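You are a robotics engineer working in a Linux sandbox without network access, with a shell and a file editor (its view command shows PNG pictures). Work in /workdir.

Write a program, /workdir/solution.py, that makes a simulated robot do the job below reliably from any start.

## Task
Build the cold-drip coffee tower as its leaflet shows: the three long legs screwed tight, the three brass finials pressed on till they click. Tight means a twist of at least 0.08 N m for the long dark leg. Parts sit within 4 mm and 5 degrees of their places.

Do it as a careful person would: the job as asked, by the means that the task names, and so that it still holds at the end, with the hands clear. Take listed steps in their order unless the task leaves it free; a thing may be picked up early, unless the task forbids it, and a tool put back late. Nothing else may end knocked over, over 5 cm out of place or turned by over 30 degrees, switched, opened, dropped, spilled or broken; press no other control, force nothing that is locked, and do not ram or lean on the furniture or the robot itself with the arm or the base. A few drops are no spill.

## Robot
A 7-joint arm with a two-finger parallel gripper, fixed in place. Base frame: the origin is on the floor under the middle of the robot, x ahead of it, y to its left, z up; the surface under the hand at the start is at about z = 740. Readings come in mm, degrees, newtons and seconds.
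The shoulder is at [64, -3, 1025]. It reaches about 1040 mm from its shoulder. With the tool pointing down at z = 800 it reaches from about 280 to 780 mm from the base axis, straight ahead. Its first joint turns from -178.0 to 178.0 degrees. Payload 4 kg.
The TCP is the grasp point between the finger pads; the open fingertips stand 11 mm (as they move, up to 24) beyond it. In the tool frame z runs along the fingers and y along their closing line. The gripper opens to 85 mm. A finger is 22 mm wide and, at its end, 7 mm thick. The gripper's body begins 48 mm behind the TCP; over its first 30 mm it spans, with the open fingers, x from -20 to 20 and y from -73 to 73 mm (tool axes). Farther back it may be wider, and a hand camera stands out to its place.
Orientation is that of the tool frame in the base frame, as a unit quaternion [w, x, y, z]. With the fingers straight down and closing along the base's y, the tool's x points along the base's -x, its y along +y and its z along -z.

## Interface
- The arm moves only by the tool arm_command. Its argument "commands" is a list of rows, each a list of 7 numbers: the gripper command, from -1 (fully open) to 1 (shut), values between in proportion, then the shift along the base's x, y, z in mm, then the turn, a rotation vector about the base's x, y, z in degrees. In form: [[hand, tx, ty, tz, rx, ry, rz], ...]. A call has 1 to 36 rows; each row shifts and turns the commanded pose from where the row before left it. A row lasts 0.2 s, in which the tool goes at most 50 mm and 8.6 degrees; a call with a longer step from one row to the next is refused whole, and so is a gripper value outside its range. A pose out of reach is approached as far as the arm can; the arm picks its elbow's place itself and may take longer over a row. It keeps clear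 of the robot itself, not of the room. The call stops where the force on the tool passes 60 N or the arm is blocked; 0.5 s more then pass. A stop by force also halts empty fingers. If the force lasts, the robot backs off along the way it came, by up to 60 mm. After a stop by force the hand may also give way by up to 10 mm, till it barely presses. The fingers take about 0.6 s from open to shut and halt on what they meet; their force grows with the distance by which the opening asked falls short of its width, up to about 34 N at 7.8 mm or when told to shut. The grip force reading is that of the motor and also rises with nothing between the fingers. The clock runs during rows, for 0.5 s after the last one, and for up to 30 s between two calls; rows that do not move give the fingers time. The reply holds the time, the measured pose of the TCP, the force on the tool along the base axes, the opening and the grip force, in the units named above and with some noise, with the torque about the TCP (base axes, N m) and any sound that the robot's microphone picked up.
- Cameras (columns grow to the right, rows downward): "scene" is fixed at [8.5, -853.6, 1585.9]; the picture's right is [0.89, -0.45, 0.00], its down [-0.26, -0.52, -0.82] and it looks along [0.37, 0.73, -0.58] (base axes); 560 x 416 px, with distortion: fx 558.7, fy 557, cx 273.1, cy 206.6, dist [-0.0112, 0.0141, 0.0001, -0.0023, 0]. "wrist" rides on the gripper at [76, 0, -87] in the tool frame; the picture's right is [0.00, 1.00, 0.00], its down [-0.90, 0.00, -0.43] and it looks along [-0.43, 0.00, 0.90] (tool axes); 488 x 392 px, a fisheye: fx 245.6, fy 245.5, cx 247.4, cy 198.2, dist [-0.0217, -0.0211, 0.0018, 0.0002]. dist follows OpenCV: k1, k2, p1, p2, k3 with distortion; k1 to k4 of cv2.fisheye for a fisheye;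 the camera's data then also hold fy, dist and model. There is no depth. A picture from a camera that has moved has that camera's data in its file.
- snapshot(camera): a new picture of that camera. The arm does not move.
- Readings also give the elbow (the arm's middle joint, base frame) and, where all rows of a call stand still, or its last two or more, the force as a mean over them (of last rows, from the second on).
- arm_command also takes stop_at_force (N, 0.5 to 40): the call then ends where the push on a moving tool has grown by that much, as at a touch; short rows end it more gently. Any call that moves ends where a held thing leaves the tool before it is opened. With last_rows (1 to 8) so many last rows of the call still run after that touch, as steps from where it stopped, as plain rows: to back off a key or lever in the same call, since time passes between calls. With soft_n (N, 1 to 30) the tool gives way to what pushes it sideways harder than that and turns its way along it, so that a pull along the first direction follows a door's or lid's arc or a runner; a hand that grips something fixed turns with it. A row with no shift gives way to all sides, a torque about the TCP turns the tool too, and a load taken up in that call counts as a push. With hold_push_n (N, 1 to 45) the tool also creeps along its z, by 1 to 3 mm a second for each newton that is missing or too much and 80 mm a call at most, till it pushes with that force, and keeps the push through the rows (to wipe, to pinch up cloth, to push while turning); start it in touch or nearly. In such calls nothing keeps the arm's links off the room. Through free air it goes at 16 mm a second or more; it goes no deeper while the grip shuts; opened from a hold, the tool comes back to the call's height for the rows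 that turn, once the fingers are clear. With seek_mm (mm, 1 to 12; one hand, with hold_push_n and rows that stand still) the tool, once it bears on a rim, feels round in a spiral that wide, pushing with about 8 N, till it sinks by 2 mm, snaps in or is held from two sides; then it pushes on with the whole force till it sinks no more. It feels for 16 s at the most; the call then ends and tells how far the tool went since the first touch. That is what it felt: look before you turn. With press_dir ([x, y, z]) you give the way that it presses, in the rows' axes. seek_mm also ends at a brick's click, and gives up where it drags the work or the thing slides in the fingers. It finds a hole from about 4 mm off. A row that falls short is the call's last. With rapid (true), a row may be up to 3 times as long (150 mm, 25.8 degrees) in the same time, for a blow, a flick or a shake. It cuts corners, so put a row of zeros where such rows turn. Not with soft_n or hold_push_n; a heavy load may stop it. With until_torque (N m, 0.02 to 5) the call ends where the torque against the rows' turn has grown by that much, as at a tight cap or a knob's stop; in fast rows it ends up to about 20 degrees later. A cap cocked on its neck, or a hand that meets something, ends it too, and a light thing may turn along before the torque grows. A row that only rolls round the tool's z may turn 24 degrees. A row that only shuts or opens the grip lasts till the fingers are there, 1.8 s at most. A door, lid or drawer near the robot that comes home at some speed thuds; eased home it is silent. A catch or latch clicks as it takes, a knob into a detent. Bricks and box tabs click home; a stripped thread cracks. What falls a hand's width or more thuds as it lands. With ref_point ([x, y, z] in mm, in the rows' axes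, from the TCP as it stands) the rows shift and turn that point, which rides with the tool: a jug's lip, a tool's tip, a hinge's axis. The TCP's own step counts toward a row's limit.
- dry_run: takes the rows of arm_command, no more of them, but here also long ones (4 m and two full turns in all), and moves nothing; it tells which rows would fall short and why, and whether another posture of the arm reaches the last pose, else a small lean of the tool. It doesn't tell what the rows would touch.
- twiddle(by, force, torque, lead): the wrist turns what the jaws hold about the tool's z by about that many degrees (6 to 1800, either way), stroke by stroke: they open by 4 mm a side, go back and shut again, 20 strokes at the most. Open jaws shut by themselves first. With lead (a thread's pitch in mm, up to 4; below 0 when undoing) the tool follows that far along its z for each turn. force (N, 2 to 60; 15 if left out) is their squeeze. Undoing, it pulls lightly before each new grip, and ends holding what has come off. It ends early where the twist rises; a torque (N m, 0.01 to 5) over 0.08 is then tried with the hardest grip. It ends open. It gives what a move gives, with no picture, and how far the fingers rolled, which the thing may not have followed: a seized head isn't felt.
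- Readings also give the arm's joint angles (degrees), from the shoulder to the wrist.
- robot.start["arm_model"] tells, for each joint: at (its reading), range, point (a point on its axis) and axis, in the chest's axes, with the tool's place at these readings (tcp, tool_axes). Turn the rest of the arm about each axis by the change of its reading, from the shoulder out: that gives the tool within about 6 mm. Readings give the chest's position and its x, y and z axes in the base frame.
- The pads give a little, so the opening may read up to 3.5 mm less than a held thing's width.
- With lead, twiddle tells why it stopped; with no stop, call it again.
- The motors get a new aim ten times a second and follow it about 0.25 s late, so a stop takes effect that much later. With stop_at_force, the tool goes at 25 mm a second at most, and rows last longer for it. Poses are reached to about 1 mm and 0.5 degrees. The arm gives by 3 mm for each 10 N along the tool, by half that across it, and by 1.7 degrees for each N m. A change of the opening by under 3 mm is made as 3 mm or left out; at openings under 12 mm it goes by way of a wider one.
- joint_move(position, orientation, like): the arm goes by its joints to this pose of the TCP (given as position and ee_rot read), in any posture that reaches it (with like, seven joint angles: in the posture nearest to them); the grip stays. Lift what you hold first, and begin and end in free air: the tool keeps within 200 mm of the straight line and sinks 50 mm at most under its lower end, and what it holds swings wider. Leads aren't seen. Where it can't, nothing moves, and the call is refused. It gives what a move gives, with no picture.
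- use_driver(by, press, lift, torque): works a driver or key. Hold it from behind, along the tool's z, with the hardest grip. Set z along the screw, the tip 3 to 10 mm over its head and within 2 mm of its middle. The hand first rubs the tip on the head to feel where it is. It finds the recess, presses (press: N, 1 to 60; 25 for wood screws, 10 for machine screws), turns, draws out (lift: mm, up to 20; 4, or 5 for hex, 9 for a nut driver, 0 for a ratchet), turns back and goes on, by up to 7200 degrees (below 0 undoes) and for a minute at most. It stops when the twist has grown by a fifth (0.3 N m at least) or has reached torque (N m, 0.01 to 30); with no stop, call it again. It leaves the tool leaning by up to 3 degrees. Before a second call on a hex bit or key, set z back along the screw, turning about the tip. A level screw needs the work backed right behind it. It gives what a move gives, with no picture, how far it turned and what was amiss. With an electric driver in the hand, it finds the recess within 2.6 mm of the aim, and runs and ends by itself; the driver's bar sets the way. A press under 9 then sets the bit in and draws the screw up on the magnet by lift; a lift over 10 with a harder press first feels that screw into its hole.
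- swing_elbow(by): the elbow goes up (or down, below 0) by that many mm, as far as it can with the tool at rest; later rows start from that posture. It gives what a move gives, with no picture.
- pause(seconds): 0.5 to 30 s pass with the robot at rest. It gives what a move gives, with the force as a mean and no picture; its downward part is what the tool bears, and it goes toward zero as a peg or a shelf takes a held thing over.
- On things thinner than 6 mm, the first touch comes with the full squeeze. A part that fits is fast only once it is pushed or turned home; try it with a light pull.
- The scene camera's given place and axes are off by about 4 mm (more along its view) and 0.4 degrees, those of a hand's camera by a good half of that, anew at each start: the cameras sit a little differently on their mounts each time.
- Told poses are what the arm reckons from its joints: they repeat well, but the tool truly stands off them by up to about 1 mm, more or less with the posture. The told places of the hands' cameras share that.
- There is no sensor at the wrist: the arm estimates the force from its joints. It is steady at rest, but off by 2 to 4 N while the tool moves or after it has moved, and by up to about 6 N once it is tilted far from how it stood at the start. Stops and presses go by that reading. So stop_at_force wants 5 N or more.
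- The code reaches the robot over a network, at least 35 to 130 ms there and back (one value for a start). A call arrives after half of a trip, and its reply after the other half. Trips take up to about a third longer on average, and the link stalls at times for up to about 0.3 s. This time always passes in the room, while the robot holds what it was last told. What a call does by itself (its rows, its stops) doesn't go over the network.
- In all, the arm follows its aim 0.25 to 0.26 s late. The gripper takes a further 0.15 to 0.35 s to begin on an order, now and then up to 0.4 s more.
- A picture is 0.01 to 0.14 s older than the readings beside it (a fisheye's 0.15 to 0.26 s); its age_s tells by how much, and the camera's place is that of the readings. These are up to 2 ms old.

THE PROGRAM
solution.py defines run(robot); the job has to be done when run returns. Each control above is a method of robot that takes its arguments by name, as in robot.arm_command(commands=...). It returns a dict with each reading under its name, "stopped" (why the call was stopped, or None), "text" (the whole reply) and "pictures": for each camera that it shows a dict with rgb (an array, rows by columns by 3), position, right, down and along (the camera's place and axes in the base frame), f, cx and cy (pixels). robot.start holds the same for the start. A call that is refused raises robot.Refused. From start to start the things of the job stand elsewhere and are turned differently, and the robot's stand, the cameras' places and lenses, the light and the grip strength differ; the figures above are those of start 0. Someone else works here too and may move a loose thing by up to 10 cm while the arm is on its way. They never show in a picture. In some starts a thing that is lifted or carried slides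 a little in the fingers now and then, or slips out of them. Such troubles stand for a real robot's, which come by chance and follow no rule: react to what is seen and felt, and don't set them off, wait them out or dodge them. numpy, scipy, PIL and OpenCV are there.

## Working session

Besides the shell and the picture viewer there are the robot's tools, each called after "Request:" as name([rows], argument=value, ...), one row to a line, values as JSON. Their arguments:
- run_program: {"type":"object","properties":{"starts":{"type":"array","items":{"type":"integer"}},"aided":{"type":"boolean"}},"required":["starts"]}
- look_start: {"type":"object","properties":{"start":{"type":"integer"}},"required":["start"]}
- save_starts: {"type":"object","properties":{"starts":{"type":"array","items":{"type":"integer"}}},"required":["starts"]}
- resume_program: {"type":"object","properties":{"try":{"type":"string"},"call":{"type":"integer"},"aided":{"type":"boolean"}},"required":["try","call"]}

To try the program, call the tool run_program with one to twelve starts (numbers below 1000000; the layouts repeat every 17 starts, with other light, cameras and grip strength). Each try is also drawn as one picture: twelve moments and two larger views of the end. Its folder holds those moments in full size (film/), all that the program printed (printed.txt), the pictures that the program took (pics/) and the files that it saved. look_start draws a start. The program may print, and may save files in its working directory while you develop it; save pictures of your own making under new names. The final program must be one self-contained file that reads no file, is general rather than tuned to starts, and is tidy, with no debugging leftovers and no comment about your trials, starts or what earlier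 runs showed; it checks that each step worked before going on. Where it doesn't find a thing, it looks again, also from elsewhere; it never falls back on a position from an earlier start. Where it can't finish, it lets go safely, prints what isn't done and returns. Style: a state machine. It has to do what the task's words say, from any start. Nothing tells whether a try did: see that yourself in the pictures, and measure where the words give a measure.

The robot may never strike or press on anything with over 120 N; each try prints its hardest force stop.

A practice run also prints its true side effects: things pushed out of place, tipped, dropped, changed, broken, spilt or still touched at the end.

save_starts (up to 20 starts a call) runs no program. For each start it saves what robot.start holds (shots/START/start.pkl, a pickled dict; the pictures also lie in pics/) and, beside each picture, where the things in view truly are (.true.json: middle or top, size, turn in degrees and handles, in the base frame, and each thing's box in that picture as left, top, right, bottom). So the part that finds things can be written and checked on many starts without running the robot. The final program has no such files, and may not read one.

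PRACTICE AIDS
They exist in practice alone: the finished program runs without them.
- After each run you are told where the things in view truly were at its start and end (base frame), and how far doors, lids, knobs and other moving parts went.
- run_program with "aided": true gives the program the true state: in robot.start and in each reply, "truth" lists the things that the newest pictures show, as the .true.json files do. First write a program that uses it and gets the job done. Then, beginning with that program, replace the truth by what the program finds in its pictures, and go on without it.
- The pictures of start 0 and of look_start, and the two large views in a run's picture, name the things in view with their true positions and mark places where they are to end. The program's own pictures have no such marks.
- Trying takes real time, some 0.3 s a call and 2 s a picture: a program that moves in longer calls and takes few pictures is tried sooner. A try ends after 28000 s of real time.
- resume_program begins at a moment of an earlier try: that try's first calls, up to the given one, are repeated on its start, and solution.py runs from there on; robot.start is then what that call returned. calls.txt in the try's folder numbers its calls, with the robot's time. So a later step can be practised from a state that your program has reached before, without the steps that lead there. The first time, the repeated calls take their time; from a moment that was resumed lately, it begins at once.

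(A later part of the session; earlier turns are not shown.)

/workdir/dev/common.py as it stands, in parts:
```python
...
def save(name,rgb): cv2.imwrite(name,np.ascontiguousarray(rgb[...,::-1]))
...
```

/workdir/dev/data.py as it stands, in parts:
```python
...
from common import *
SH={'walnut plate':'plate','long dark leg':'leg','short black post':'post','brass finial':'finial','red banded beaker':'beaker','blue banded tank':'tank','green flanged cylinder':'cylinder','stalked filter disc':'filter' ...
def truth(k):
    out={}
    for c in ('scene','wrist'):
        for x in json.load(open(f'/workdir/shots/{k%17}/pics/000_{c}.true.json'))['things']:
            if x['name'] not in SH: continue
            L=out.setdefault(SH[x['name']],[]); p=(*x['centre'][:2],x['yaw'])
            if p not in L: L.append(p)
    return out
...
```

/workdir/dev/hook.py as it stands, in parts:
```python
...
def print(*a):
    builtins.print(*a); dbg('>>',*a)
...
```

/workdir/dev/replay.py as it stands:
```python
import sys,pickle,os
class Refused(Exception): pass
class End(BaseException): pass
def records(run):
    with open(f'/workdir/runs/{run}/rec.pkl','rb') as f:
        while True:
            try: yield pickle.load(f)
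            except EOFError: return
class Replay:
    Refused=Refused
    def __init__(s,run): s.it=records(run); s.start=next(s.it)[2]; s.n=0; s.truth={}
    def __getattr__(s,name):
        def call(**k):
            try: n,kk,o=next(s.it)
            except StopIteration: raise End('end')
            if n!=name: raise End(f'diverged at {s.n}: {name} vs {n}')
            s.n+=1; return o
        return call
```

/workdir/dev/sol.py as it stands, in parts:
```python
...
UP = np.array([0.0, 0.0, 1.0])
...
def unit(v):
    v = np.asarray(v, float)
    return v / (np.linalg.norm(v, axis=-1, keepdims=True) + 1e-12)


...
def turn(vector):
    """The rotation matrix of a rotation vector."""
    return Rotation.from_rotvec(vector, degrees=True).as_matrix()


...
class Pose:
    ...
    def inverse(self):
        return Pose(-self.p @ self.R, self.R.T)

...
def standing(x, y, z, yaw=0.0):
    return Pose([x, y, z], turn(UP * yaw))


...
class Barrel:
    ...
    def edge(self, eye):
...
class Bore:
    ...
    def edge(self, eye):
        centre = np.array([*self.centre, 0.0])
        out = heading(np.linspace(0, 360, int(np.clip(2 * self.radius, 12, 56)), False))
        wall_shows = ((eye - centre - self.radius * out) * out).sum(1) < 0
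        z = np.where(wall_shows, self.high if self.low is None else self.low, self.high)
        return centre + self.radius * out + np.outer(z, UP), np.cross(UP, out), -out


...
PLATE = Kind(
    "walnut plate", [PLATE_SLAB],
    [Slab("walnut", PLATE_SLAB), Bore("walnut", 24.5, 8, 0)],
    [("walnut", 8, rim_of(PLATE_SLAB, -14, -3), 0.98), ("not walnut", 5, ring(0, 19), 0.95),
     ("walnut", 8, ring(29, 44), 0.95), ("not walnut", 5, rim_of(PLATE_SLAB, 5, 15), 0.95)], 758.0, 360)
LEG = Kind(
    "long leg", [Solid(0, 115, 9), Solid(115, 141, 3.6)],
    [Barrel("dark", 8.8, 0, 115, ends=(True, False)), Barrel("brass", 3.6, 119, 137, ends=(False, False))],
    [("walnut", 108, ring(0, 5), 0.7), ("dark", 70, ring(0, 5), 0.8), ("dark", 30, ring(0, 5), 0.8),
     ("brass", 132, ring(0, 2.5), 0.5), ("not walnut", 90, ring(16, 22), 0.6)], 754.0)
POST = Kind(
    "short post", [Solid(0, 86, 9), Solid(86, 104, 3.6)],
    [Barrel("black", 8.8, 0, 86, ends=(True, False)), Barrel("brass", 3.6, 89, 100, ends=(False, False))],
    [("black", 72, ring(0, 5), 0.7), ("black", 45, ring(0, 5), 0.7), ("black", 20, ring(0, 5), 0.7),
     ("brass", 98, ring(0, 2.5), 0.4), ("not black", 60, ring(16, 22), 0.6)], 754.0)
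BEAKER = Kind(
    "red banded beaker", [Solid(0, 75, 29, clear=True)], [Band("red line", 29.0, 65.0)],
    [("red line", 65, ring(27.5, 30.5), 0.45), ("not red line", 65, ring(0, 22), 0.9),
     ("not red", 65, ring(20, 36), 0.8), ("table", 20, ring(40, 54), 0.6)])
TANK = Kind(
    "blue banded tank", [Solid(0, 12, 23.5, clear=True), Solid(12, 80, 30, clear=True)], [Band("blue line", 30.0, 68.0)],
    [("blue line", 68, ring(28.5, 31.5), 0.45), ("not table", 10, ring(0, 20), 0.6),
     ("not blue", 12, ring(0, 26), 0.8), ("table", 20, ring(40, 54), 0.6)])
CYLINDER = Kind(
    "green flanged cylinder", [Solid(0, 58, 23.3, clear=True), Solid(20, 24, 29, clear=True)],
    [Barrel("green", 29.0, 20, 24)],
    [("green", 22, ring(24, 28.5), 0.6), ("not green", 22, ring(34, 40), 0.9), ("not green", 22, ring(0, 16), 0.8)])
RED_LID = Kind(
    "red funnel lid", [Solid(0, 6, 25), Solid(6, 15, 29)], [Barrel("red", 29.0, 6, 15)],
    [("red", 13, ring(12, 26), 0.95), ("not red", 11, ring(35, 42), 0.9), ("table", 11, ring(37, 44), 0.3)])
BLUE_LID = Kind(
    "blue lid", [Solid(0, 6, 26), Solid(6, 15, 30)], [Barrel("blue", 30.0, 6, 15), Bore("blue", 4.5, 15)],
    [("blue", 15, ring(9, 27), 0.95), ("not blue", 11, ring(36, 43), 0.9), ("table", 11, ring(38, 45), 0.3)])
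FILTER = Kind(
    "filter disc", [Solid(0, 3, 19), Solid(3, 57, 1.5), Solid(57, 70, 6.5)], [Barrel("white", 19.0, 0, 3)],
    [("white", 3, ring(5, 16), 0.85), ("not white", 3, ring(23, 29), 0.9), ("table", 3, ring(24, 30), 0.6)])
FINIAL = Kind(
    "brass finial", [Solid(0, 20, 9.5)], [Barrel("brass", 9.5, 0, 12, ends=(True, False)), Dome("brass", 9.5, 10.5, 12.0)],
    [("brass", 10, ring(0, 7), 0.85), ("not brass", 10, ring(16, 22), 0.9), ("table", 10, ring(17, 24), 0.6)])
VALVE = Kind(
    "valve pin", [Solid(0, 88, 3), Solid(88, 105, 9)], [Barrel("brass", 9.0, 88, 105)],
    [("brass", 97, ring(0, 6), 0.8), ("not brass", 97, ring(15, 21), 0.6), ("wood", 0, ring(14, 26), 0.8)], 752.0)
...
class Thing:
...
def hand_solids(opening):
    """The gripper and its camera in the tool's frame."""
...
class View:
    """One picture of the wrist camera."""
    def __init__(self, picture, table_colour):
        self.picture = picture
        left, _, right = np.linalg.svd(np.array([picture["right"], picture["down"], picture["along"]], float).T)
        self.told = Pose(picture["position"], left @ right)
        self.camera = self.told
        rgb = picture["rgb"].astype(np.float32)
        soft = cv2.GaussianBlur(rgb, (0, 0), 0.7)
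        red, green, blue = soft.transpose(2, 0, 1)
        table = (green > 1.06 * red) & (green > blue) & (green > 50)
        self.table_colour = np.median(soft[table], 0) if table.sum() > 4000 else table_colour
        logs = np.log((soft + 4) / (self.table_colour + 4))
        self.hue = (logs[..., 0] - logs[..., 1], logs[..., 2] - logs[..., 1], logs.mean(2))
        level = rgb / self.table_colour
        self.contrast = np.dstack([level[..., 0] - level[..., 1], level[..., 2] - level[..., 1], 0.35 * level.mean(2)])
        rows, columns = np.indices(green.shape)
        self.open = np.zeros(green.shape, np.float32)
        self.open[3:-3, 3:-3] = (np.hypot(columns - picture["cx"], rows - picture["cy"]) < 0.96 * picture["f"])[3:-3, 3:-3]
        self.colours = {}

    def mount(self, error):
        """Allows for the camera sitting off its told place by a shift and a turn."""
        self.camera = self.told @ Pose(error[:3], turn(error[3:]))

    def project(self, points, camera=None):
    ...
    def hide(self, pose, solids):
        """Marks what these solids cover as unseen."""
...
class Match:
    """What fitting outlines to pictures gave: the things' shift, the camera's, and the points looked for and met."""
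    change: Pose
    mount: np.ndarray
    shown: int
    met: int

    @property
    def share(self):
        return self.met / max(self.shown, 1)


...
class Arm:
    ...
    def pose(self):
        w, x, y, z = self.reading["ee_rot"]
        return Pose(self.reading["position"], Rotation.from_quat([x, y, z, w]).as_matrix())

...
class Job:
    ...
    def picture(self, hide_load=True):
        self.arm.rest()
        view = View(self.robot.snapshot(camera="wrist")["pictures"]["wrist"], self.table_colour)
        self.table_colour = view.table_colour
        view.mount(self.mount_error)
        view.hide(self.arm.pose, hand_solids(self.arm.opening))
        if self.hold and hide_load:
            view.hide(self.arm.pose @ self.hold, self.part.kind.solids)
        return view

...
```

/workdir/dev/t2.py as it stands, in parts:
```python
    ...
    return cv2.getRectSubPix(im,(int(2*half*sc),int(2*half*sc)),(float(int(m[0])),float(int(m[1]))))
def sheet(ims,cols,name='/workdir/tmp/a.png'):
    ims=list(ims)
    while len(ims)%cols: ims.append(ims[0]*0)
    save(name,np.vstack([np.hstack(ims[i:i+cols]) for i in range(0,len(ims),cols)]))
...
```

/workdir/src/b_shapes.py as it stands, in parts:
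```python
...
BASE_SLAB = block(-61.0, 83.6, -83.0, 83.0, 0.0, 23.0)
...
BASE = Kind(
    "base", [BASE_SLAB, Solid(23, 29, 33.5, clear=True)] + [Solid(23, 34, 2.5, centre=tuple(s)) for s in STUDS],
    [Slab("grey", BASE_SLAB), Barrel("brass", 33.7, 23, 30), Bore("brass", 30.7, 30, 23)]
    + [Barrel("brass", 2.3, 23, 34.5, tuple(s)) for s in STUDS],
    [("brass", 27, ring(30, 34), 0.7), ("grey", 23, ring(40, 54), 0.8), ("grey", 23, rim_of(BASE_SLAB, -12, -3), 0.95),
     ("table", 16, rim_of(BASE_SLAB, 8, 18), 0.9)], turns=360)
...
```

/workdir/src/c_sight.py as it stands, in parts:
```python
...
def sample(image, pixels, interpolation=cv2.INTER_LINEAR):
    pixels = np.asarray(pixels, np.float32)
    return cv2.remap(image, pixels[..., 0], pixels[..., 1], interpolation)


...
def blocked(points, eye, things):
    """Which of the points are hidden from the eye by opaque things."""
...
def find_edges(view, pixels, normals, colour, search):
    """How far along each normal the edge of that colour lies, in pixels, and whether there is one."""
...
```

```bash
cd /workdir; ls -la runs/014_start0; cat runs/014_start0/log.txt | cut -c1-220
```

```text
total 27124
drwxr-xr-x  4 agent agent     4096 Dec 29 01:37 .
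drwxr-xr-x 30 agent agent     4096 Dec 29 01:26 ..
-rw-r--r--  1 agent agent    13344 Jan  1  1970 calls.txt
drwxr-xr-x  2 agent agent     4096 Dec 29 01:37 film
-rw-r--r--  1 agent agent  1489532 Jan  1  1970 film.png
-rw-r--r--  1 agent agent     6477 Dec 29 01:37 log.txt
drwxr-xr-x  2 agent agent     4096 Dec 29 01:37 pics
-rw-r--r--  1 agent agent      700 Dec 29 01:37 printed.txt
-rw-r--r--  1 agent agent 26173957 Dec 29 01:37 rec.pkl
-rw-r--r--  1 agent agent    58819 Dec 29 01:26 solution.py
#0 t=0 [0] survey  [263.5 329.6 986.8] j 
#35 t=41 [0] calibrate  [ 297.  -506.6 1130.4] j 
    #36 swing_elbow {'by': 300} [297.0, -506.8, 1130.0] F [-0.3, -0.1, 0.8] o 85.3 ['out of reach, approached as far as the arm can: row 1'] [-71.0, 27.7, -11.2, 56.1, 5.7, 86.4, -3.4]
    match base 1 v 6 [-2.1 -5.1  0. ] [0.  0.  0.2] 1377/1663 [ 0.46  2.29  2.84 -0.14  0.25 -0.17] -> [475.9 144.9 740. ]
#55 t=89 [0] choose  [477.2 157.8 913.6] j 
    #56 swing_elbow {'by': 300} [476.9, 157.7, 913.3] F [-1.3, -2.0, 1.3] o 85.3 ['out of reach, approached as far as the arm can: row 1'] [6.5, 28.3, -20.6, 97.6, 11.7, 56.4, 98.3]
    match long leg 1 v 1 [ 0.3 -1.5 -0. ] [0. 0. 0.] 47/48 -> [653.1 -51.7 754. ]
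#60 t=108 [0] grasp long leg [ 679.5  -53.  1019.9] j 
    plan cost 0.4 grip (0, 0, 98) yaw -60 lean 0 spin -285 0.3s
    match long leg 1 v 1 [ 0.2  0.7 -0. ] [0. 0. 0.] 47/48 -> [653.4 -50.9 754. ]
    match long leg 1 v 1 [ 1.  -0.1  0.9] [-0.2 -0.8 -0. ] 35/36 -> [652.9 -50.7 753.1]
#80 t=134 [0] carry long leg [653.2 -50.8 857.1] j [  5  49  21  69 -17  65 -44]
    match long leg 1 v 1 [ 0.8 -0.   1.1] [-0.1 -0.7 -0. ] 34/36 -> [653.2 -50.9 772.8]
    match long leg 1 v 1 [-0.6  0.2  0.2] [-0.3  0.3  0. ] 33/35 -> [533.8 143.9 800.1]
    match base 1 v 1 [-0.8 -0.5 -0. ] [ 0.   0.  -0.5] 86/126 -> [475.1 144.4 740. ]
#86 t=144 [0] seat long leg [533.1 144.6 903.4] j [20 33  4 89 -3 58  0]
    #95 arm_command {'stop_at_force': 7.0} [532.7, 144.2, 870.2] F [1.8, -0.8, 1.4] o 18.1 ["stopped in row 17: the force on the tool changed by as much as was asked; the commanded pose now lies on the row's line, as far
#97 t=158 [0] screw long leg [532.3 143.8 870.3] j 
>> twists [0.02, 0.07, 0.15, 0.03, 0.12, -0.04, 0.04, 0.08, 0.04, 0.13, 0.08, 0.06, 0.09, 0.17, 0.17, 0.05]
#217 t=322 [0] check long leg [532.9 143.9 867.8] j 
    match base 1 v 2 [ 1.2 -0.1  0.2] [ 0.   0.  -0.2] 354/489 -> [476.3 144.3 740.1]
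    match long leg 1 v 2 [1.3 0.2 0.6] [0.1 0.1 0. ] 92/95 -> [533.9 144.3 763.5]
>> placed long leg [0.  0.4 0.4] 0.2
#225 t=334 [1] choose long leg [527.1 135.3 967.6] j 
    #226 swing_elbow {'by': 300} [527.2, 135.4, 967.9] F [-1.0, -0.7, 0.5] o 85.3 ['out of reach, approached as far as the arm can: row 1'] [28.1, 28.0, 18.6, 85.4, -9.2, 67.9, 54.0]
    match long leg 1 v 1 [ 0.1 -2.8 -0. ] [0. 0. 0.] 48/48 -> [657.   3. 754.]
#230 t=343 [1] grasp long leg [ 683.8    5.5 1019.9] j 
    plan cost 0.0 grip (0, 0, 98) yaw 0 lean 0 spin 15 0.4s
    match long leg 1 v 1 [-0.2  0.2 -0. ] [0. 0. 0.] 47/47 -> [656.7   3.2 754. ]
    match long leg 1 v 1 [-1.3  0.   0.3] [-0.2  0.6 -0. ] 27/34 -> [656.4   3.1 753.7]
#244 t=362 [1] carry long leg [656.8   3.5 857. ] j [ 14  50  30  68 -24  67  16]
    match long leg 1 v 1 [0.5 0.1 0.8] [-0.3 -0.3  0. ] 28/34 -> [656.7   2.7 773.1]
    match long leg 1 v 1 [-0.7  0.   0.6] [-0.2  0.2  0. ] 33/34 -> [441.3  84.4 799.3]
    match long leg 2 v 1 [-0.8  0.2 -0.1] [0.  0.  0.2] 223/270 -> [533.1 144.5 763. ]
#250 t=372 [1] seat long leg [441.2  85.  902.9] j [ 35  22  30 110 -14  51  16]
    #252 arm_command {'stop_at_force': 7.0} [440.2, 85.3, 869.9] F [-1.0, -0.9, 0.6] o 18.1 ["stopped in row 16: the force on the tool changed by as much as was asked; the commanded pose now lies on the row's line, as fa
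#254 t=379 [1] screw long leg [440.2  85.3 869.9] j 
>> twists [0.01, 0.01, -0.08, 0.07, 0.06, 0.02, 0.08, 0.0, 0.02, 0.02, 0.1, -0.04, 0.16, 0.17, 0.2, 0.25]
#403 t=581 [1] check long leg [440.5  84.3 869.4] j 
    match long leg 2 v 2 [-1.4 -0.1  0.7] [ 0.   0.  -0.5] 447/535 -> [531.6 144.3 763.8]
    match long leg 1 v 2 [-1.8  0.7  0.4] [ 0.2 -0.1  0. ] 93/96 -> [439.1  85.7 763.4]
>> placed long leg [ 0.2 -0.  -0.3] 0.2
#411 t=594 [2] choose long leg [435.2  74.9 967.6] j 
    #412 swing_elbow {'by': 300} [435.5, 74.8, 967.4] F [0.1, 0.5, 0.5] o 84.8 ['out of reach, approached as far as the arm can: row 1'] [16.6, 15.0, 6.9, 104.4, -2.0, 60.9, 48.5]
    match long leg 1 v 1 [ 0.8 -0.3 -0. ] [0. 0. 0.] 48/48 -> [ 649.7 -106.5  754. ]
#416 t=606 [2] grasp long leg [ 674.9 -110.5 1020.1] j 
    plan cost 0.0 grip (0, 0, 98) yaw -15 lean 0 spin -315 0.4s
    match long leg 1 v 1 [ 0.1 -0.1 -0. ] [0. 0. 0.] 48/48 -> [ 649.7 -106.6  754. ]
    match long leg 1 v 1 [-1.8  0.1  0. ] [-0.2  1.1  0. ] 34/34 -> [ 649.7 -107.   754. ]
#436 t=630 [2] carry long leg [ 649.5 -106.5  857.2] j [ -1  49  20  68 -16  65   6]
    match long leg 1 v 1 [0.6 0.1 0.8] [ 0.1 -0.8  0. ] 34/35 -> [ 649.3 -106.7  772.5]
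    match long leg 1 v 1 [0.1 0.2 0.5] [-0.  -0.3 -0. ] 31/35 -> [439.6 204.2 800.8]
    match long leg 3 v 1 [ 0.2  1.2 -0.4] [ 0.   0.  -0.3] 243/280 -> [439.3  86.8 763.4]
#443 t=643 [2] seat long leg [440.1 204.6 904.5] j [ 34  25   8 102  -4  53   5]
    #445 arm_command {'stop_at_force': 7.0} [440.5, 205.5, 870.0] F [-1.9, -0.3, 0.7] o 17.6 ["stopped in row 16: the force on the tool changed by as much as was asked; the commanded pose now lies on the row's line, as f
#447 t=651 [2] screw long leg [441.4 205.2 869.9] j 
>> twists [0.03, 0.1, 0.14, -0.09, 0.06, 0.07, 0.04, 0.06, -0.01, 0.02, 0.04, 0.05, 0.16, 0.15, 0.18, 0.14]
#551 t=800 [2] check long leg [439.5 209.7 868.8] j 
    match long leg 3 v 2 [ 3.7 -0.4  0.4] [ 0.   0.  -5.2] 490/568 -> [443.   86.4 763.8]
    match long leg 1 v 2 [ 3.5  3.2 -0.1] [1.6 1.3 0. ] 28/95 -> [444.9 208.9 763.3]
>> placed long leg [-14.4  -0.5  -0.4] 0.0
#559 t=813 [3] choose long leg [439.2 194.4 967.3] j 
    #560 swing_elbow {'by': 300} [439.3, 194.4, 967.4] F [0.8, 0.0, 0.1] o 85.3 ['out of reach, approached as far as the arm can: row 1'] [56.3, 23.2, 41.1, 97.7, -16.4, 65.3, 63.0]
    match red banded b 1 v 1 [-2.1  0.6 -0.1] [0. 0. 0.] 59/60 -> [362.8 194.5 739.9]
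#564 t=820 [3] grasp red banded beaker [378.  202.1 942.6] j 
    plan cost 5.3 grip (0, 0, 64) yaw 45 lean 0 spin -45 2.7s
    match red banded b 1 v 1 [-0.3  0.  -0.2] [0. 0. 0.] 22/60 -> [362.5 194.5 739.6]
>> step 4: the red banded beaker is not where it was
#568 t=828 [3] recover red banded beaker [362.3 194.4 848.7] j 
#568 t=828 [3] give_up red banded beaker [362.3 194.4 848.7] j 
>> not done: red banded beaker, red funnel lid, walnut plate, green flanged cylinder, filter disc, short post, short post, short post, walnut plate, brass finial, brass finial, brass finial, blue banded tank, blue lid, v
real 674.5517973899841 calls 568
```

View /workdir/runs/014_start0/film.png

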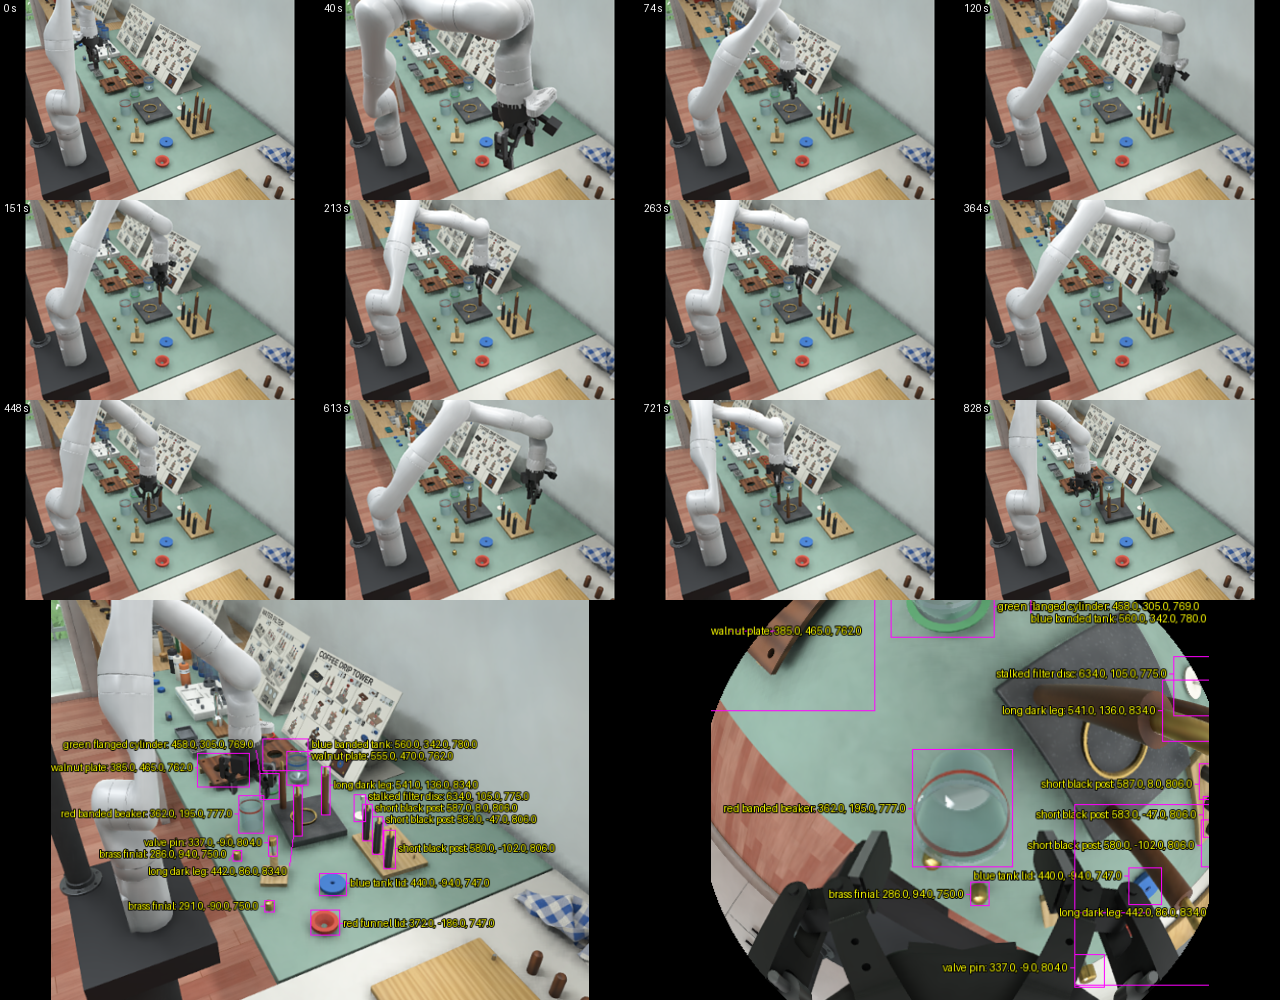

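```bash
cd /workdir; ls -ld --time-style=full-iso runs/* | awk '{print $7,$9}' | cut -c1-8,19- | paste - - - ; grep -il twiddle runs/*/calls.txt; for r in $(grep -il twiddle runs/*/calls.txt); do echo == $r; grep -i -A3 "twid\|rolled\|twist" $(dirname $r)/printed.txt | cut -c1-330 | head -24; grep -n twiddle $(dirname $r)/solution.py | head -5; done
```

```text
23:45:03 runs/002_start0	23:48:52 runs/003_start0	23:54:45 runs/004_start0
00:02:48 runs/005_start0	00:14:10 runs/006_start0	00:22:38 runs/007_start0
00:34:26 runs/008_start0	00:47:32 runs/009_start0	00:59:06 runs/010_start0
01:04:55 runs/011_start0	01:04:55 runs/011_start1	01:04:54 runs/011_start2
01:04:35 runs/011_start3	01:04:36 runs/011_start4	01:05:03 runs/011_start5
01:04:55 runs/011_start6	01:04:35 runs/011_start7	01:04:35 runs/011_start8
01:06:04 runs/012_start10	01:06:14 runs/012_start11	01:06:14 runs/012_start12
01:06:14 runs/012_start13	01:06:04 runs/012_start14	01:06:04 runs/012_start15
01:06:14 runs/012_start16	01:06:04 runs/012_start9	01:23:35 runs/013_start0
01:37:44 runs/014_start0		
runs/004_start0/calls.txt
runs/005_start0/calls.txt
runs/006_start0/calls.txt
== runs/004_start0/calls.txt
twiddle None t 78.7 p [533.3, 145.4, 871.0] F [-0.1, -1.7, 1.1] T [0.33, -0.05, 0.03] o 26.5 0.0 j [36.3, 37.8, 31.8, 92.0, -23.2, 57.1, -57.2] stop None
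    [-0.001, 0.866, -0.501, -0.004] ['mean force: [-0.21, -1.57, 1.22]', 'fingers rolled: 360.0', 'strokes: 4']
[([533.0, 145.0, 837.0], -60.0, 0), ([653.0, -51.0, 824.0], -94.0, 0)]
twiddle None t 110.7 p [533.9, 144.6, 870.3] F [0.1, -0.3, 0.9] T [0.03, 0.13, 0.0] o 26.5 0.0 j [30.7, 36.8, 22.9, 91.2, -17.0, 56.1, -62.3] stop None
    [0.0, 0.866, -0.501, -0.008] ['mean force: [0.01, -0.34, 1.07]', 'fingers rolled: 360.0', 'strokes: 4']
[([533.0, 145.0, 836.0], -60.0, 0), ([653.0, -51.0, 824.0], -94.0, 0)]
twiddle None t 142.4 p [533.5, 144.8, 869.6] F [0.5, 0.4, 0.7] T [-0.05, 0.05, -0.06] o 26.5 0.0 j [28.1, 36.1, 19.2, 91.9, -15.5, 54.8, -63.4] stop None
    [-0.008, 0.865, -0.501, -0.01] ['mean force: [0.62, 0.38, 0.91]', 'fingers rolled: 360.0', 'strokes: 4']
[([533.0, 145.0, 835.0], -60.0, 0), ([653.0, -51.0, 824.0], -94.0, 0)]
twiddle None t 180.7 p [533.7, 144.6, 869.3] F [1.1, -0.7, 0.1] T [0.04, 0.25, 0.05] o 26.5 0.1 j [25.8, 36.3, 16.6, 91.2, -14.5, 55.4, -63.1] stop the twist at the wrist rose to the torque asked for
    [-0.009, 0.869, -0.494, -0.018] ['mean force: [1.0, -0.87, 0.05]', 'fingers rolled: 322.0', 'strokes: 5', 'stopped: the twist at the wrist rose to the torque asked for']
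[([533.0, 145.0, 834.0], -57.0, 0), ([653.0, -51.0, 824.0], -94.0, 0)]
twiddle None t 192.4 p [534.0, 144.2, 869.4] F [0.5, -1.3, 0.8] T [0.11, 0.21, -0.04] o 26.5 0.0 j [26.6, 36.3, 17.8, 91.4, -15.2, 55.3, -67.0] stop the twist at the wrist rose to the torque asked for
    [-0.009, 0.849, -0.528, -0.017] ['mean force: [0.42, -1.22, 0.77]', 'fingers rolled: 2.0', 'strokes: 2', 'stopped: the twist at the wrist rose to the torque asked for']
[([533.0, 145.0, 834.0], -59.0, 0), ([653.0, -51.0, 824.0], -94.0, 0)]
twiddle None t 204.0 p [533.9, 144.4, 869.6] F [1.3, -1.3, 1.1] T [0.21, 0.26, -0.07] o 26.5 0.1 j [27.2, 36.2, 18.7, 91.7, -15.9, 55.1, -69.9] stop the twist at the wrist rose to the torque asked for
    [-0.01, 0.833, -0.553, -0.015] ['mean force: [1.36, -1.54, 1.04]', 'fingers rolled: 1.0', 'strokes: 2', 'stopped: the twist at the wrist rose to the torque asked for']
[([533.0, 145.0, 834.0], -56.0, 0), ([653.0, -51.0, 824.0], -94.0, 0)]
63:        a.last=robot.twiddle(by=360,force=20,torque=0.15,lead=1.0); a.say('twiddle'); a.truth('long')
== runs/005_start0/calls.txt
twiddle None t 228.2 p [534.0, 143.5, 869.6] F [0.8, -1.7, 0.8] T [0.26, 0.09, 0.08] o 27.3 0.1 j [29.6, 36.4, 22.6, 92.1, -18.7, 55.4, -82.7] stop the twist at the wrist rose to the torque asked for
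    [-0.01, 0.752, -0.659, -0.016] ['mean force: [0.82, -1.78, 0.66]', 'fingers rolled: 13.0', 'strokes: 2', 'stopped: the twist at the wrist rose to the torque asked for']
[([533.0, 145.0, 834.0], -58.0, 0), ([653.0, -51.0, 824.0], -94.0, 0)]
grip [40] t 231.7 p [533.6, 143.8, 1018.9] F [-0.3, -0.6, 1.4] T [0.11, 0.03, 0.04] o 40.3 0.2 j [30.9, 27.6, 25.2, 77.2, -13.8, 78.2, -87.7] stop None
fine 5 [0.4 0.2 0.6] [ 0.33  0.15 -0.27]
--
twiddle None t 326.3 p [440.4, 204.9, 875.7] F [0.2, -1.1, 0.3] T [0.21, 0.1, 0.03] o 26.5 0.1 j [71.1, 43.2, 68.9, 106.2, -45.5, 63.0, -175.3] stop None
    [0.008, 0.091, 0.996, 0.0] ['mean force: [0.37, -1.15, 0.39]', 'fingers rolled: 890.0', 'strokes: 6']
[([533.0, 145.0, 834.0], -58.0, 0), ([440.0, 205.0, 836.0], 170.0, 0)]
grip [40] t 329.1 p [440.0, 205.0, 1020.1] F [1.2, -1.3, -0.8] T [0.24, 0.27, 0.03] o 40.3 0.0 j [78.5, 42.8, 93.2, 91.9, -42.9, 89.8, -175.4] stop None
fine 1 [-0.3  0.2  0.3] [ 0.25  0.07 -0.03]
--
twiddle None t 413.0 p [440.7, 84.9, 874.7] F [-0.5, -0.2, -0.7] T [0.14, -0.01, -0.11] o 26.5 0.0 j [60.1, 41.9, 74.4, 113.7, -46.5, 62.1, -175.3] stop None
    [0.003, 0.265, 0.964, -0.001] ['mean force: [-0.38, -0.37, -0.61]', 'fingers rolled: 910.0', 'strokes: 6']
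[([533.0, 145.0, 834.0], -58.0, 0), ([440.0, 205.0, 836.0], 170.0, 0)]
grip [80] t 416.3 p [440.7, 84.5, 1019.6] F [0.8, -0.1, 1.3] T [0.15, 0.24, -0.06] o 80.8 0.0 j [68.1, 42.7, 100.6, 98.8, -41.8, 90.2, -175.3] stop None
move [ 362  195 1020] t 417.5 p [430.2, 99.2, 1019.0] F [0.8, -0.2, 0.4] T [0.21, 0.2, 0.06] o 80.8 0.1 j [60.2, 66.7, 126.2, 99.7, -57.3, 117.5, -174.9] stop None
63:    a.last=robot.twiddle(by=360,force=20,torque=0.2,lead=1.0); a.say('twiddle'); a.truth('long')
68:        a.last=robot.twiddle(by=1800,force=20,torque=0.2,lead=1.0); a.say('twiddle'); a.truth('long'); a.g=1-2*26.5/85
== runs/006_start0/calls.txt
    [-0.008, 0.983, -0.181, -0.014] ['mean force: [0.38, -1.44, 0.42]', 'fingers rolled: 320.0', 'strokes: 4']
grip [0] t 174.7 p [533.8, 144.5, 869.6] F [0.4, -1.4, 0.6] T [0.25, 0.08, 0.03] o 17.6 34.6 j [20.2, 36.0, 6.9, 90.5, -6.8, 55.0, -31.4] stop None
-3 hand -23.6 Tz 0.103 Fz 0.7 (834.0, -24.0) []
-3 hand -26.7 Tz 0.112 Fz 0.4 (834.0, -27.0) []
57:    a.last=robot.twiddle(by=320,force=20,torque=0.15,lead=1.0); a.say('tw')
```

```bash
cd /workdir/dev; cat > lab.py <<'E'
"""offline helpers: pictures of a run with their context"""
import re,sys,time,glob,os
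import numpy as np, cv2
from sol import *
from replay import records
from common import save
np.set_printoptions(precision=2,suppress=True,linewidth=200)
NAMES={'walnut plate':PLATE,'long dark leg':LEG,'short black post':POST,'brass finial':FINIAL,'red banded beaker':BEAKER,'blue banded tank':TANK,'green flanged cylinder':CYLINDER,'stalked filter disc':FILTER,'valve pin':VALVE,'red funnel lid':RED_LID,'blue tank lid':BLUE_LID}
def find_run(run):
    return os.path.basename(glob.glob(f'/workdir/runs/{run}*')[0]) if not os.path.exists(f'/workdir/runs/{run}') else run
def load(run,want=None):
    run=find_run(run); log=open(f'/workdir/runs/{run}/log.txt').read()
    m=re.findall(r'\d+/\d+ \[([^\]]*)\] ->',log); mount=np.array(m[-1].split(),float) if m else np.zeros(6)
    states=[(int(a),int(b),c,d.strip()) for a,b,c,d in re.findall(r'^#(\d+) t=\d+ \[(\d+)\] (\w+) ([a-z ]*)',log,re.M)]
    out={}; tc=np.array([140,170,155.]); last=None
    for n,(name,k,o) in enumerate(records(run)):
        if name!='snapshot':
            if 'position' in o: last=o
            continue
        if k.get('camera')!='wrist': continue
        st=[s for s in states if s[0]<n][-1]
        if want and not want(n,*st[1:]): continue
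        v=View(o['pictures']['wrist'],tc); tc=v.table_colour; v.mount(mount)
        w,x,y,z=last['ee_rot']; v.tool=Pose(last['position'],Rotation.from_quat([x,y,z,w]).as_matrix()); v.opening=last['opening']
        v.hide(v.tool,hand_solids(v.opening)); v.n=n; v.step,v.state,v.part=st[1:]; v.truth=o.get('truth'); v.run=run; v.mnt=mount
        out[n]=v
    return out
def true_things(v,kind=None):
    T=v.truth['things'] if isinstance(v.truth,dict) else v.truth
    return [Thing(NAMES[t['name']],standing(*t['centre'][:2],t['foot_top_z'][0],t['yaw'])) for t in T if t['name'] in NAMES and (kind is None or NAMES[t['name']] is kind)]
def overlay(v,things,half=60,sc=4,centre=None,dots=True):
    rgb=(v.picture['rgb']*(0.75+0.25*v.open[...,None])).astype(np.uint8)
    im=cv2.resize(rgb,None,fx=sc,fy=sc,interpolation=cv2.INTER_CUBIC); al=[]
    for t in things:
        for o in t.kind.outlines:
            P=t.pose(o.edge(t.pose.inverse()(v.camera.p))[0])
            for u in (v.project(P)+.5)*sc-.5:
                if dots: cv2.circle(im,(int(round(u[0])),int(round(u[1]))),1,(255,0,255),-1)
                al.append(u)
    m=(np.min(al,0)+np.max(al,0))/2 if centre is None else np.array(centre)*sc
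    im=cv2.getRectSubPix(im,(int(2*half*sc),int(2*half*sc)),(float(int(m[0])),float(int(m[1]))))
    cv2.putText(im,f'{getattr(v,"run","")[9:]}#{getattr(v,"n","")}',(3,14),0,0.5,(255,255,0),1); return im
def sheet(ims,cols,name='/workdir/tmp/a.png'):
    ims=list(ims)
    while len(ims)%cols: ims.append(ims[0]*0)
    save(name,np.vstack([np.hstack(ims[i:i+cols]) for i in range(0,len(ims),cols)]))
E
cat > t5.py <<'E'
from lab import *
V=list(load('014',lambda n,s,st,p:s==3).values())
t=Thing(BEAKER,standing(362.5,194.5,740))
sheet([overlay(V[0],[t],50,6),overlay(V[1],[t],75,4)],2)
E
python t5.py
```

```text
(no output)
```

View /workdir/tmp/a.png

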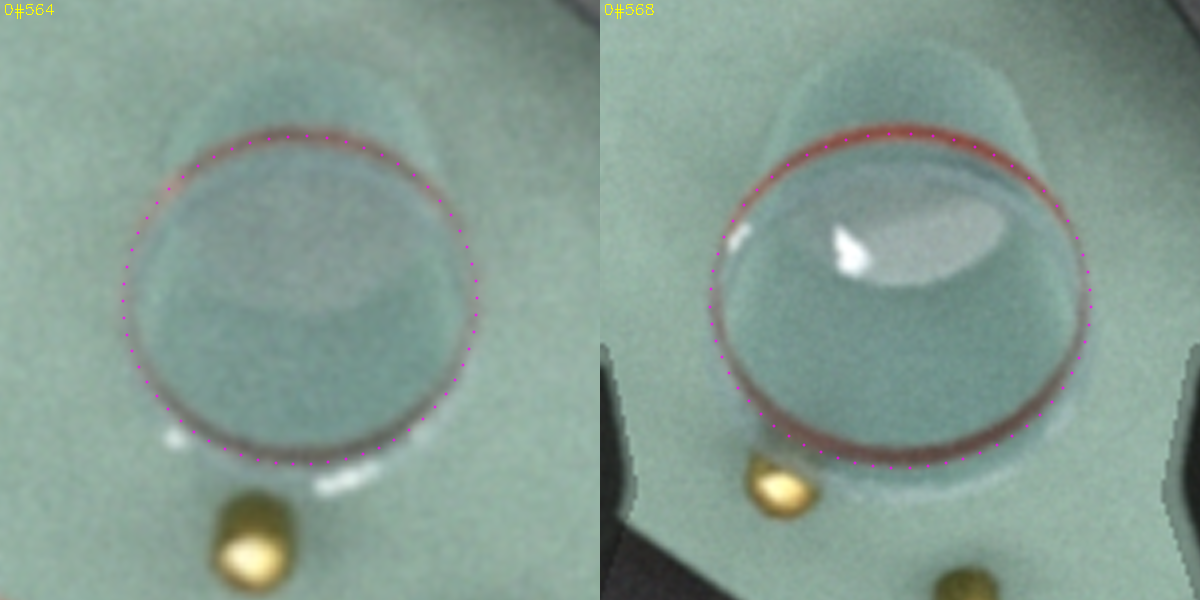

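```bash
cd /workdir/dev; cat >> lab.py <<'E'
def fitdims(groups,params,searches=(6,4,3,2,2),zs=0.01,verbose=True,others=None):
    """groups: [(views, thing)], params: [(object, attr)] or lists of them"""
    params=[p if isinstance(p,list) else [p] for p in params]
    def bump(p,d):
        for o,a in p:
            if callable(o): o(d)
            else: setattr(o,a,getattr(o,a)+d)
    N=len(params); M=N+4*len(groups)+1; sw=0.0
    for search in searches:
        A=[];b=[];shown=0;tag=[]
        for g,(views,t) in enumerate(groups):
            for v in views:
                for oi,o in enumerate(t.kind.outlines):
                    eye=t.pose.inverse()(v.camera.p); P,al,out=o.edge(eye)
                    if not len(P): continue
                    W=t.pose(P); u=v.project(W); nr=unit(v.project(t.pose(P+.1*al))-u)[:,::-1]*(1,-1); nr*=np.sign(((v.project(t.pose(P+.1*out))-u)*nr).sum(1))[:,None]
                    vis=sample(v.open,u[None])[0]>.99
                    if others: vis&=~blocked(t.pose(P+out),v.camera.p,others(v,t))
                    off,f=find_edges(v,u,nr,o.colour,search); J=np.zeros((len(P),M)); ok=True
                    for i,p in enumerate(params):
                        bump(p,.002); Q=o.edge(eye)[0]; bump(p,-.002)
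                        if len(Q)!=len(P): ok=False; break
                        J[:,i]=((v.project(t.pose(Q))-u)*nr).sum(1)/.002
                    if not ok: continue
                    for i in range(3): J[:,N+4*g+i]=((v.project(W+.01*np.eye(3)[i])-u)*nr).sum(1)/.01
                    J[:,N+4*g+3]=((v.project(t.pose(P@turn(UP*.01).T))-u)*nr).sum(1)/.01*bool(t.kind.turns)
                    J[:,-1]=not isinstance(o,Band); k=vis&f&(np.abs(J).max(1)<50)
                    A.append(J[k]); b.append((off-J[:,-1]*sw)[k]); shown+=vis.sum(); tag+=[oi]*k.sum()
        A=np.vstack(A);b=np.concatenate(b);x=np.zeros(M); pri=np.r_[np.full(N,3.),np.tile([5,5,zs,3],len(groups)),.3]**-2.
        for sc in np.linspace(search/2,.6,6):
            Wt=A.T/(1+((b-A@x)/sc)**2); H=Wt@A+np.diag(pri); x=np.linalg.solve(H,Wt@b-np.r_[np.zeros(M-1),sw/.09])
        for p,d in zip(params,x): bump(p,d)
        for g,(_,t) in enumerate(groups): t.pose=Pose(t.pose.p+x[N+4*g:N+4*g+3],turn(UP*x[N+4*g+3])@t.pose.R)
        sw+=x[-1]
    r=b-A@x; sd=np.sqrt(np.diag(np.linalg.inv(H))); tag=np.array(tag)
    if verbose:
        print(groups[0][1].kind.name,f'met {(np.abs(r)<1).sum()}/{shown} swell {sw:.2f}',' '.join(f'{type(p[0][0]).__name__}.{p[0][1]}={p[0][0](0) if callable(p[0][0]) else getattr(*p[0]):.2f}±{s:.2f}' for p,s in zip(params,sd)),'per outline',[f'{(np.abs(r[tag==i])<1).sum()}/{(tag==i).sum()}' for i in np.unique(tag)])
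E
cat > t5.py <<'E'
from lab import *
V=list(load('014').values())
t=Thing(BEAKER,standing(362.5,194.5,740)); o=BEAKER.outlines[0]
near=[v for v in V if np.linalg.norm(v.camera.p-t.pose.p)<420 and (v.step<4)]
fitdims([(near,t)],[(o,'radius'),(o,'height')]); print(t.pose.p,len(near))
fitdims([(near[-2:],t)],[(o,'radius'),(o,'height')]); print(t.pose.p,len(near))
T={t.kind.name:t for v in V[:17] for t in true_things(v)}
def go(kind,params,d=450):
    t=T[kind.name]; near=[v for v in V if np.linalg.norm(v.camera.p-t.pose.p)<d and v.state in('survey','calibrate','choose','check')]
    p0=t.pose.p.copy(); fitdims([(near,t)],params); print('   ',t.pose.p-p0,len(near))
o=TANK.outlines[0]; go(TANK,[(o,'radius'),(o,'height')])
for K in (CYLINDER,RED_LID,BLUE_LID,FILTER,VALVE):
    o=K.outlines[0]; go(K,[(o,'radius'),(o,'low'),(o,'high')])
b=Thing(BASE,standing(475.9,144.9,740)); s=BASE_SLAB
def hx(d): s.half=(s.half[0]+d,s.half[1]); return s.half[0]
def hy(d): s.half=(s.half[0],s.half[1]+d); return s.half[1]
def cx(d): s.centre=(s.centre[0]+d,s.centre[1]); return s.centre[0]
O=BASE.outlines
fitdims([([v for v in V if v.state=='calibrate'],b)],[(hx,'hx'),(hy,'hy'),(cx,'cx'),(s,'low'),(s,'high'),(O[1],'radius'),(O[2],'radius'),[(O[1],'high'),(O[2],'high')],[(o,'radius') for o in O[3:]],[(o,'high') for o in O[3:]]]); print(b.pose.p,b.pose.yaw)
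E
python t5.py
```

```text
red banded beaker met 820/855 swell 0.00 Band.radius=28.91±0.05 Band.height=61.30±0.15 per outline ['820/835']
[362.04 193.75 740.  ] 17
red banded beaker met 119/120 swell 0.00 Band.radius=29.07±0.21 Band.height=60.40±1.06 per outline ['119/120']
[361.46 193.6  740.  ] 17
blue banded tank met 387/412 swell 0.00 Band.radius=29.67±0.10 Band.height=66.39±0.30 per outline ['387/409']
    [-0.82 -1.55 -0.  ] 13
green flanged cylinder met 633/654 swell -0.08 Barrel.radius=28.95±0.25 Barrel.low=19.69±0.36 Barrel.high=23.55±0.38 per outline ['633/647']
    [ 0.62 -1.35 -0.  ] 13
red funnel lid met 110/124 swell 0.13 Barrel.radius=28.01±0.53 Barrel.low=3.19±1.07 Barrel.high=11.76±0.96 per outline ['110/123']
    [ 0.09 -3.16 -0.  ] 4
blue lid met 527/562 swell 0.25 Barrel.radius=29.31±0.23 Barrel.low=12.70±0.42 Barrel.high=13.54±0.42 per outline ['447/459', '80/91']
    [ 1.7   1.29 -0.  ] 12Traceback (most recent call last):
  File "/workdir/dev/t5.py", line 13, in <module>
    o=K.outlines[0]; go(K,[(o,'radius'),(o,'low'),(o,'high')])
                     ~~^^^^^^^^^^^^^^^^^^^^^^^^^^^^^^^^^^^^^^^
  File "/workdir/dev/t5.py", line 10, in go
    p0=t.pose.p.copy(); fitdims([(near,t)],params); print('   ',t.pose.p-p0,len(near))
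                        ~~~~~~~^^^^^^^^^^^^^^^^^^^
  File "/workdir/dev/lab.py", line 75, in fitdims
    A=np.vstack(A);b=np.concatenate(b);x=np.zeros(M); pri=np.r_[np.full(N,3.),np.tile([5,5,zs,3],len(groups)),.3]**-2.
    return _nx.concatenate(arrs, 0, dtype=dtype, casting=casting)
           ~~~~~~~~~~~~~~~^^^^^^^^^^^^^^^^^^^^^^^^^^^^^^^^^^^^^^^
ValueError: need at least one array to concatenate
```

```bash
cd /workdir/dev; sed -i 's/    N=len(params); M=N+4/    for p in params: bump(p,.0137)\n    N=len(params); M=N+4/' lab.py; sed -i 's/for K in (CYLINDER,RED_LID,BLUE_LID,FILTER,VALVE)/for K in (FILTER,VALVE)/' t5.py; python t5.py | tail -7; python - <<'E'
from lab import *
V=load('014',lambda n,s,st,p:s==2 and st=='check')
for v in V.values(): print(type(v.truth), [ (t['name'],t['centre']) for t in (v.truth['things'] if isinstance(v.truth,dict) else v.truth)])
E
```

```text
red banded beaker met 820/855 swell 0.00 Band.radius=28.91±0.05 Band.height=61.30±0.15 per outline ['820/835']
[362.04 193.75 740.  ] 17
red banded beaker met 119/120 swell 0.00 Band.radius=29.07±0.21 Band.height=60.40±1.06 per outline ['119/120']
[361.46 193.6  740.  ] 17
blue banded tank met 387/412 swell 0.00 Band.radius=29.67±0.10 Band.height=66.39±0.30 per outline ['387/409']
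    [-0.82 -1.55 -0.  ] 13
<class 'list'> [('walnut plate', [385.0, 465.0, 762.0]), ('walnut plate', [555.0, 470.0, 762.0]), ('short black post', [587.0, 8.0, 806.0]), ('short black post', [583.0, -47.0, 806.0]), ('short black post', [580.0, -102.0, 806.0]), ('red banded beaker', [362.0, 195.0, 777.0]), ('red funnel lid', [372.0, -186.0, 747.0]), ('green flanged cylinder', [458.0, 305.0, 769.0]), ('stalked filter disc', [634.0, 105.0, 775.0]), ('blue banded tank', [560.0, 342.0, 780.0]), ('blue tank lid', [440.0, -94.0, 747.0]), ('valve pin', [337.0, -9.0, 804.0]), ('long dark leg', [442.0, 86.0, 834.0]), ('brass finial', [291.0, -90.0, 750.0]), ('long dark leg', [541.0, 136.0, 834.0]), ('brass finial', [286.0, 94.0, 750.0])]
<class 'list'> [('walnut plate', [385.0, 465.0, 762.0]), ('walnut plate', [555.0, 470.0, 762.0]), ('short black post', [587.0, 8.0, 806.0]), ('short black post', [583.0, -47.0, 806.0]), ('short black post', [580.0, -102.0, 806.0]), ('red banded beaker', [362.0, 195.0, 777.0]), ('red funnel lid', [372.0, -186.0, 747.0]), ('green flanged cylinder', [458.0, 305.0, 769.0]), ('stalked filter disc', [634.0, 105.0, 775.0]), ('blue banded tank', [560.0, 342.0, 780.0]), ('blue tank lid', [440.0, -94.0, 747.0]), ('valve pin', [337.0, -9.0, 804.0]), ('long dark leg', [442.0, 86.0, 834.0]), ('brass finial', [291.0, -90.0, 750.0]), ('long dark leg', [541.0, 136.0, 834.0]), ('brass finial', [286.0, 94.0, 750.0])]Traceback (most recent call last):
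  File "/workdir/dev/t5.py", line 13, in <module>
    o=K.outlines[0]; go(K,[(o,'radius'),(o,'low'),(o,'high')])
                     ~~^^^^^^^^^^^^^^^^^^^^^^^^^^^^^^^^^^^^^^^
  File "/workdir/dev/t5.py", line 10, in go
    p0=t.pose.p.copy(); fitdims([(near,t)],params); print('   ',t.pose.p-p0,len(near))
                        ~~~~~~~^^^^^^^^^^^^^^^^^^^
  File "/workdir/dev/lab.py", line 76, in fitdims
    A=np.vstack(A);b=np.concatenate(b);x=np.zeros(M); pri=np.r_[np.full(N,3.),np.tile([5,5,zs,3],len(groups)),.3]**-2.
    return _nx.concatenate(arrs, 0, dtype=dtype, casting=casting)
           ~~~~~~~~~~~~~~~^^^^^^^^^^^^^^^^^^^^^^^^^^^^^^^^^^^^^^^
ValueError: need at least one array to concatenate
```

```bash
cd /workdir; sed -n 50,80p runs/006_start0/solution.py; cut -c1-110 runs/006_start0/printed.txt | head -70
```

```text
def pick(a,xy,z,yaw,w0,hi=1020,w=0):
    R=down(yaw); a.move([*a.p[:2],hi]); a.grip(w0); a.move([*xy,hi],R); a.move([*xy,z+60],R); a.snap(); a.move([*xy,z],R,step=20); a.fine([*xy,z],R)
    a.grip(w); a.cmd([[a.g,0,0,3,0,0,0]]*8); a.say('lift'); a.move([*xy,hi]); a.snap()
def over(a,xy,z,yaw,tipl=20):
    R=down(yaw); a.move([*xy,a.p[2]],R); a.move([*xy,z],R,step=25); a.fine([*xy,z],R,tipl); a.snap()
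def run(robot):
    a=Arm(robot); a.g=1-2*26.5/85
    a.last=robot.twiddle(by=320,force=20,torque=0.15,lead=1.0); a.say('tw')
    a.grip(0)
    def st(d,n,every=1):
        for i in range(n):
            a.cmd([[1,0,0,0,0,0,d],[1,0,0,0,0,0,0]]); T=[a.last['ft_torque'][2]]
            for k in range(3): a.cmd([[1,0,0,0,0,0,0]]); T.append(a.last['ft_torque'][2])
            x=a.R.apply([1,0,0]); r=a.snap('scene')
            print(d,'hand',round(np.degrees(np.arctan2(x[1],x[0])),1),'Tz',np.round(np.mean(T),3),'Fz',a.last['wrist_force'][2],[(t['centre'][2],t['yaw']) for t in r['truth'] if 'long' in t['name']][0], [l for l in a.last['text'].split('\n') if 'sound' in l or 'hear' in l])
    st(-3,20); st(2,14)
    a.say('end')
tw None t 173.4 p [533.7, 144.5, 869.6] F [0.3, -1.4, 0.5] T [0.28, 0.06, 0.05] o 26.5 0.0 j [20.2, 36.0, 6.9,
    [-0.008, 0.983, -0.181, -0.014] ['mean force: [0.38, -1.44, 0.42]', 'fingers rolled: 320.0', 'strokes: 4']
grip [0] t 174.7 p [533.8, 144.5, 869.6] F [0.4, -1.4, 0.6] T [0.25, 0.08, 0.03] o 17.6 34.6 j [20.2, 36.0, 6.
-3 hand -23.6 Tz 0.103 Fz 0.7 (834.0, -24.0) []
-3 hand -26.7 Tz 0.112 Fz 0.4 (834.0, -27.0) []
-3 hand -29.5 Tz 0.032 Fz 0.8 (834.0, -30.0) []
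-3 hand -32.5 Tz 0.082 Fz 0.3 (834.0, -33.0) []
-3 hand -35.5 Tz 0.012 Fz -0.5 (834.0, -36.0) []
-3 hand -38.3 Tz 0.115 Fz -0.7 (834.0, -38.0) []
-3 hand -41.6 Tz -0.015 Fz -0.8 (834.0, -42.0) []
-3 hand -44.4 Tz 0.1 Fz -0.9 (834.0, -44.0) []
-3 hand -47.5 Tz 0.098 Fz 0.1 (834.0, -47.0) []
-3 hand -50.4 Tz 0.13 Fz 0.3 (834.0, -50.0) []
-3 hand -53.4 Tz 0.173 Fz 0.5 (834.0, -53.0) []
-3 hand -56.3 Tz 0.122 Fz 0.9 (834.0, -56.0) []
-3 hand -59.3 Tz 0.042 Fz 1.6 (834.0, -58.0) []
-3 hand -62.3 Tz 0.143 Fz 1.7 (834.0, -59.0) []
-3 hand -65.2 Tz 0.222 Fz 1.3 (834.0, -59.0) []
-3 hand -68.3 Tz 0.235 Fz 0.0 (834.0, -59.0) []
-3 hand -71.4 Tz 0.228 Fz 0.5 (834.0, -59.0) []
-3 hand -74.5 Tz 0.152 Fz 0.0 (834.0, -59.0) []
-3 hand -77.5 Tz 0.183 Fz 0.8 (834.0, -59.0) []
-3 hand -80.3 Tz 0.178 Fz 0.6 (834.0, -59.0) []
2 hand -79.1 Tz -0.145 Fz 0.7 (834.0, -58.0) []
2 hand -76.9 Tz -0.058 Fz 0.6 (834.0, -56.0) []
2 hand -74.8 Tz -0.002 Fz 0.6 (834.0, -54.0) []
2 hand -72.9 Tz -0.15 Fz 0.8 (834.0, -52.0) []
2 hand -70.8 Tz -0.09 Fz 0.8 (834.0, -50.0) []
2 hand -69.0 Tz -0.11 Fz 0.3 (834.0, -48.0) []
2 hand -66.6 Tz -0.048 Fz 1.0 (834.0, -46.0) []
2 hand -64.7 Tz -0.008 Fz 0.7 (834.0, -44.0) []
2 hand -62.7 Tz 0.022 Fz 0.8 (834.0, -41.0) []
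2 hand -60.8 Tz -0.03 Fz 0.5 (834.0, -39.0) []
2 hand -58.8 Tz 0.023 Fz 0.4 (834.0, -37.0) []
2 hand -56.7 Tz -0.103 Fz 0.4 (834.0, -35.0) []
2 hand -54.7 Tz -0.055 Fz 0.6 (834.0, -33.0) []
2 hand -52.6 Tz 0.002 Fz 0.3 (834.0, -31.0) []
end None t 292.8 p [533.9, 144.3, 869.5] F [-1.3, 1.1, 0.3] T [0.11, 0.26, 0.0] o 17.6 33.6 j [24.9, 36.1, 14.
    [-0.01, 0.896, -0.443, -0.016] ['mean force: [-1.27, 1.04, 0.36]', "joints allow a turn about the tool's z
```

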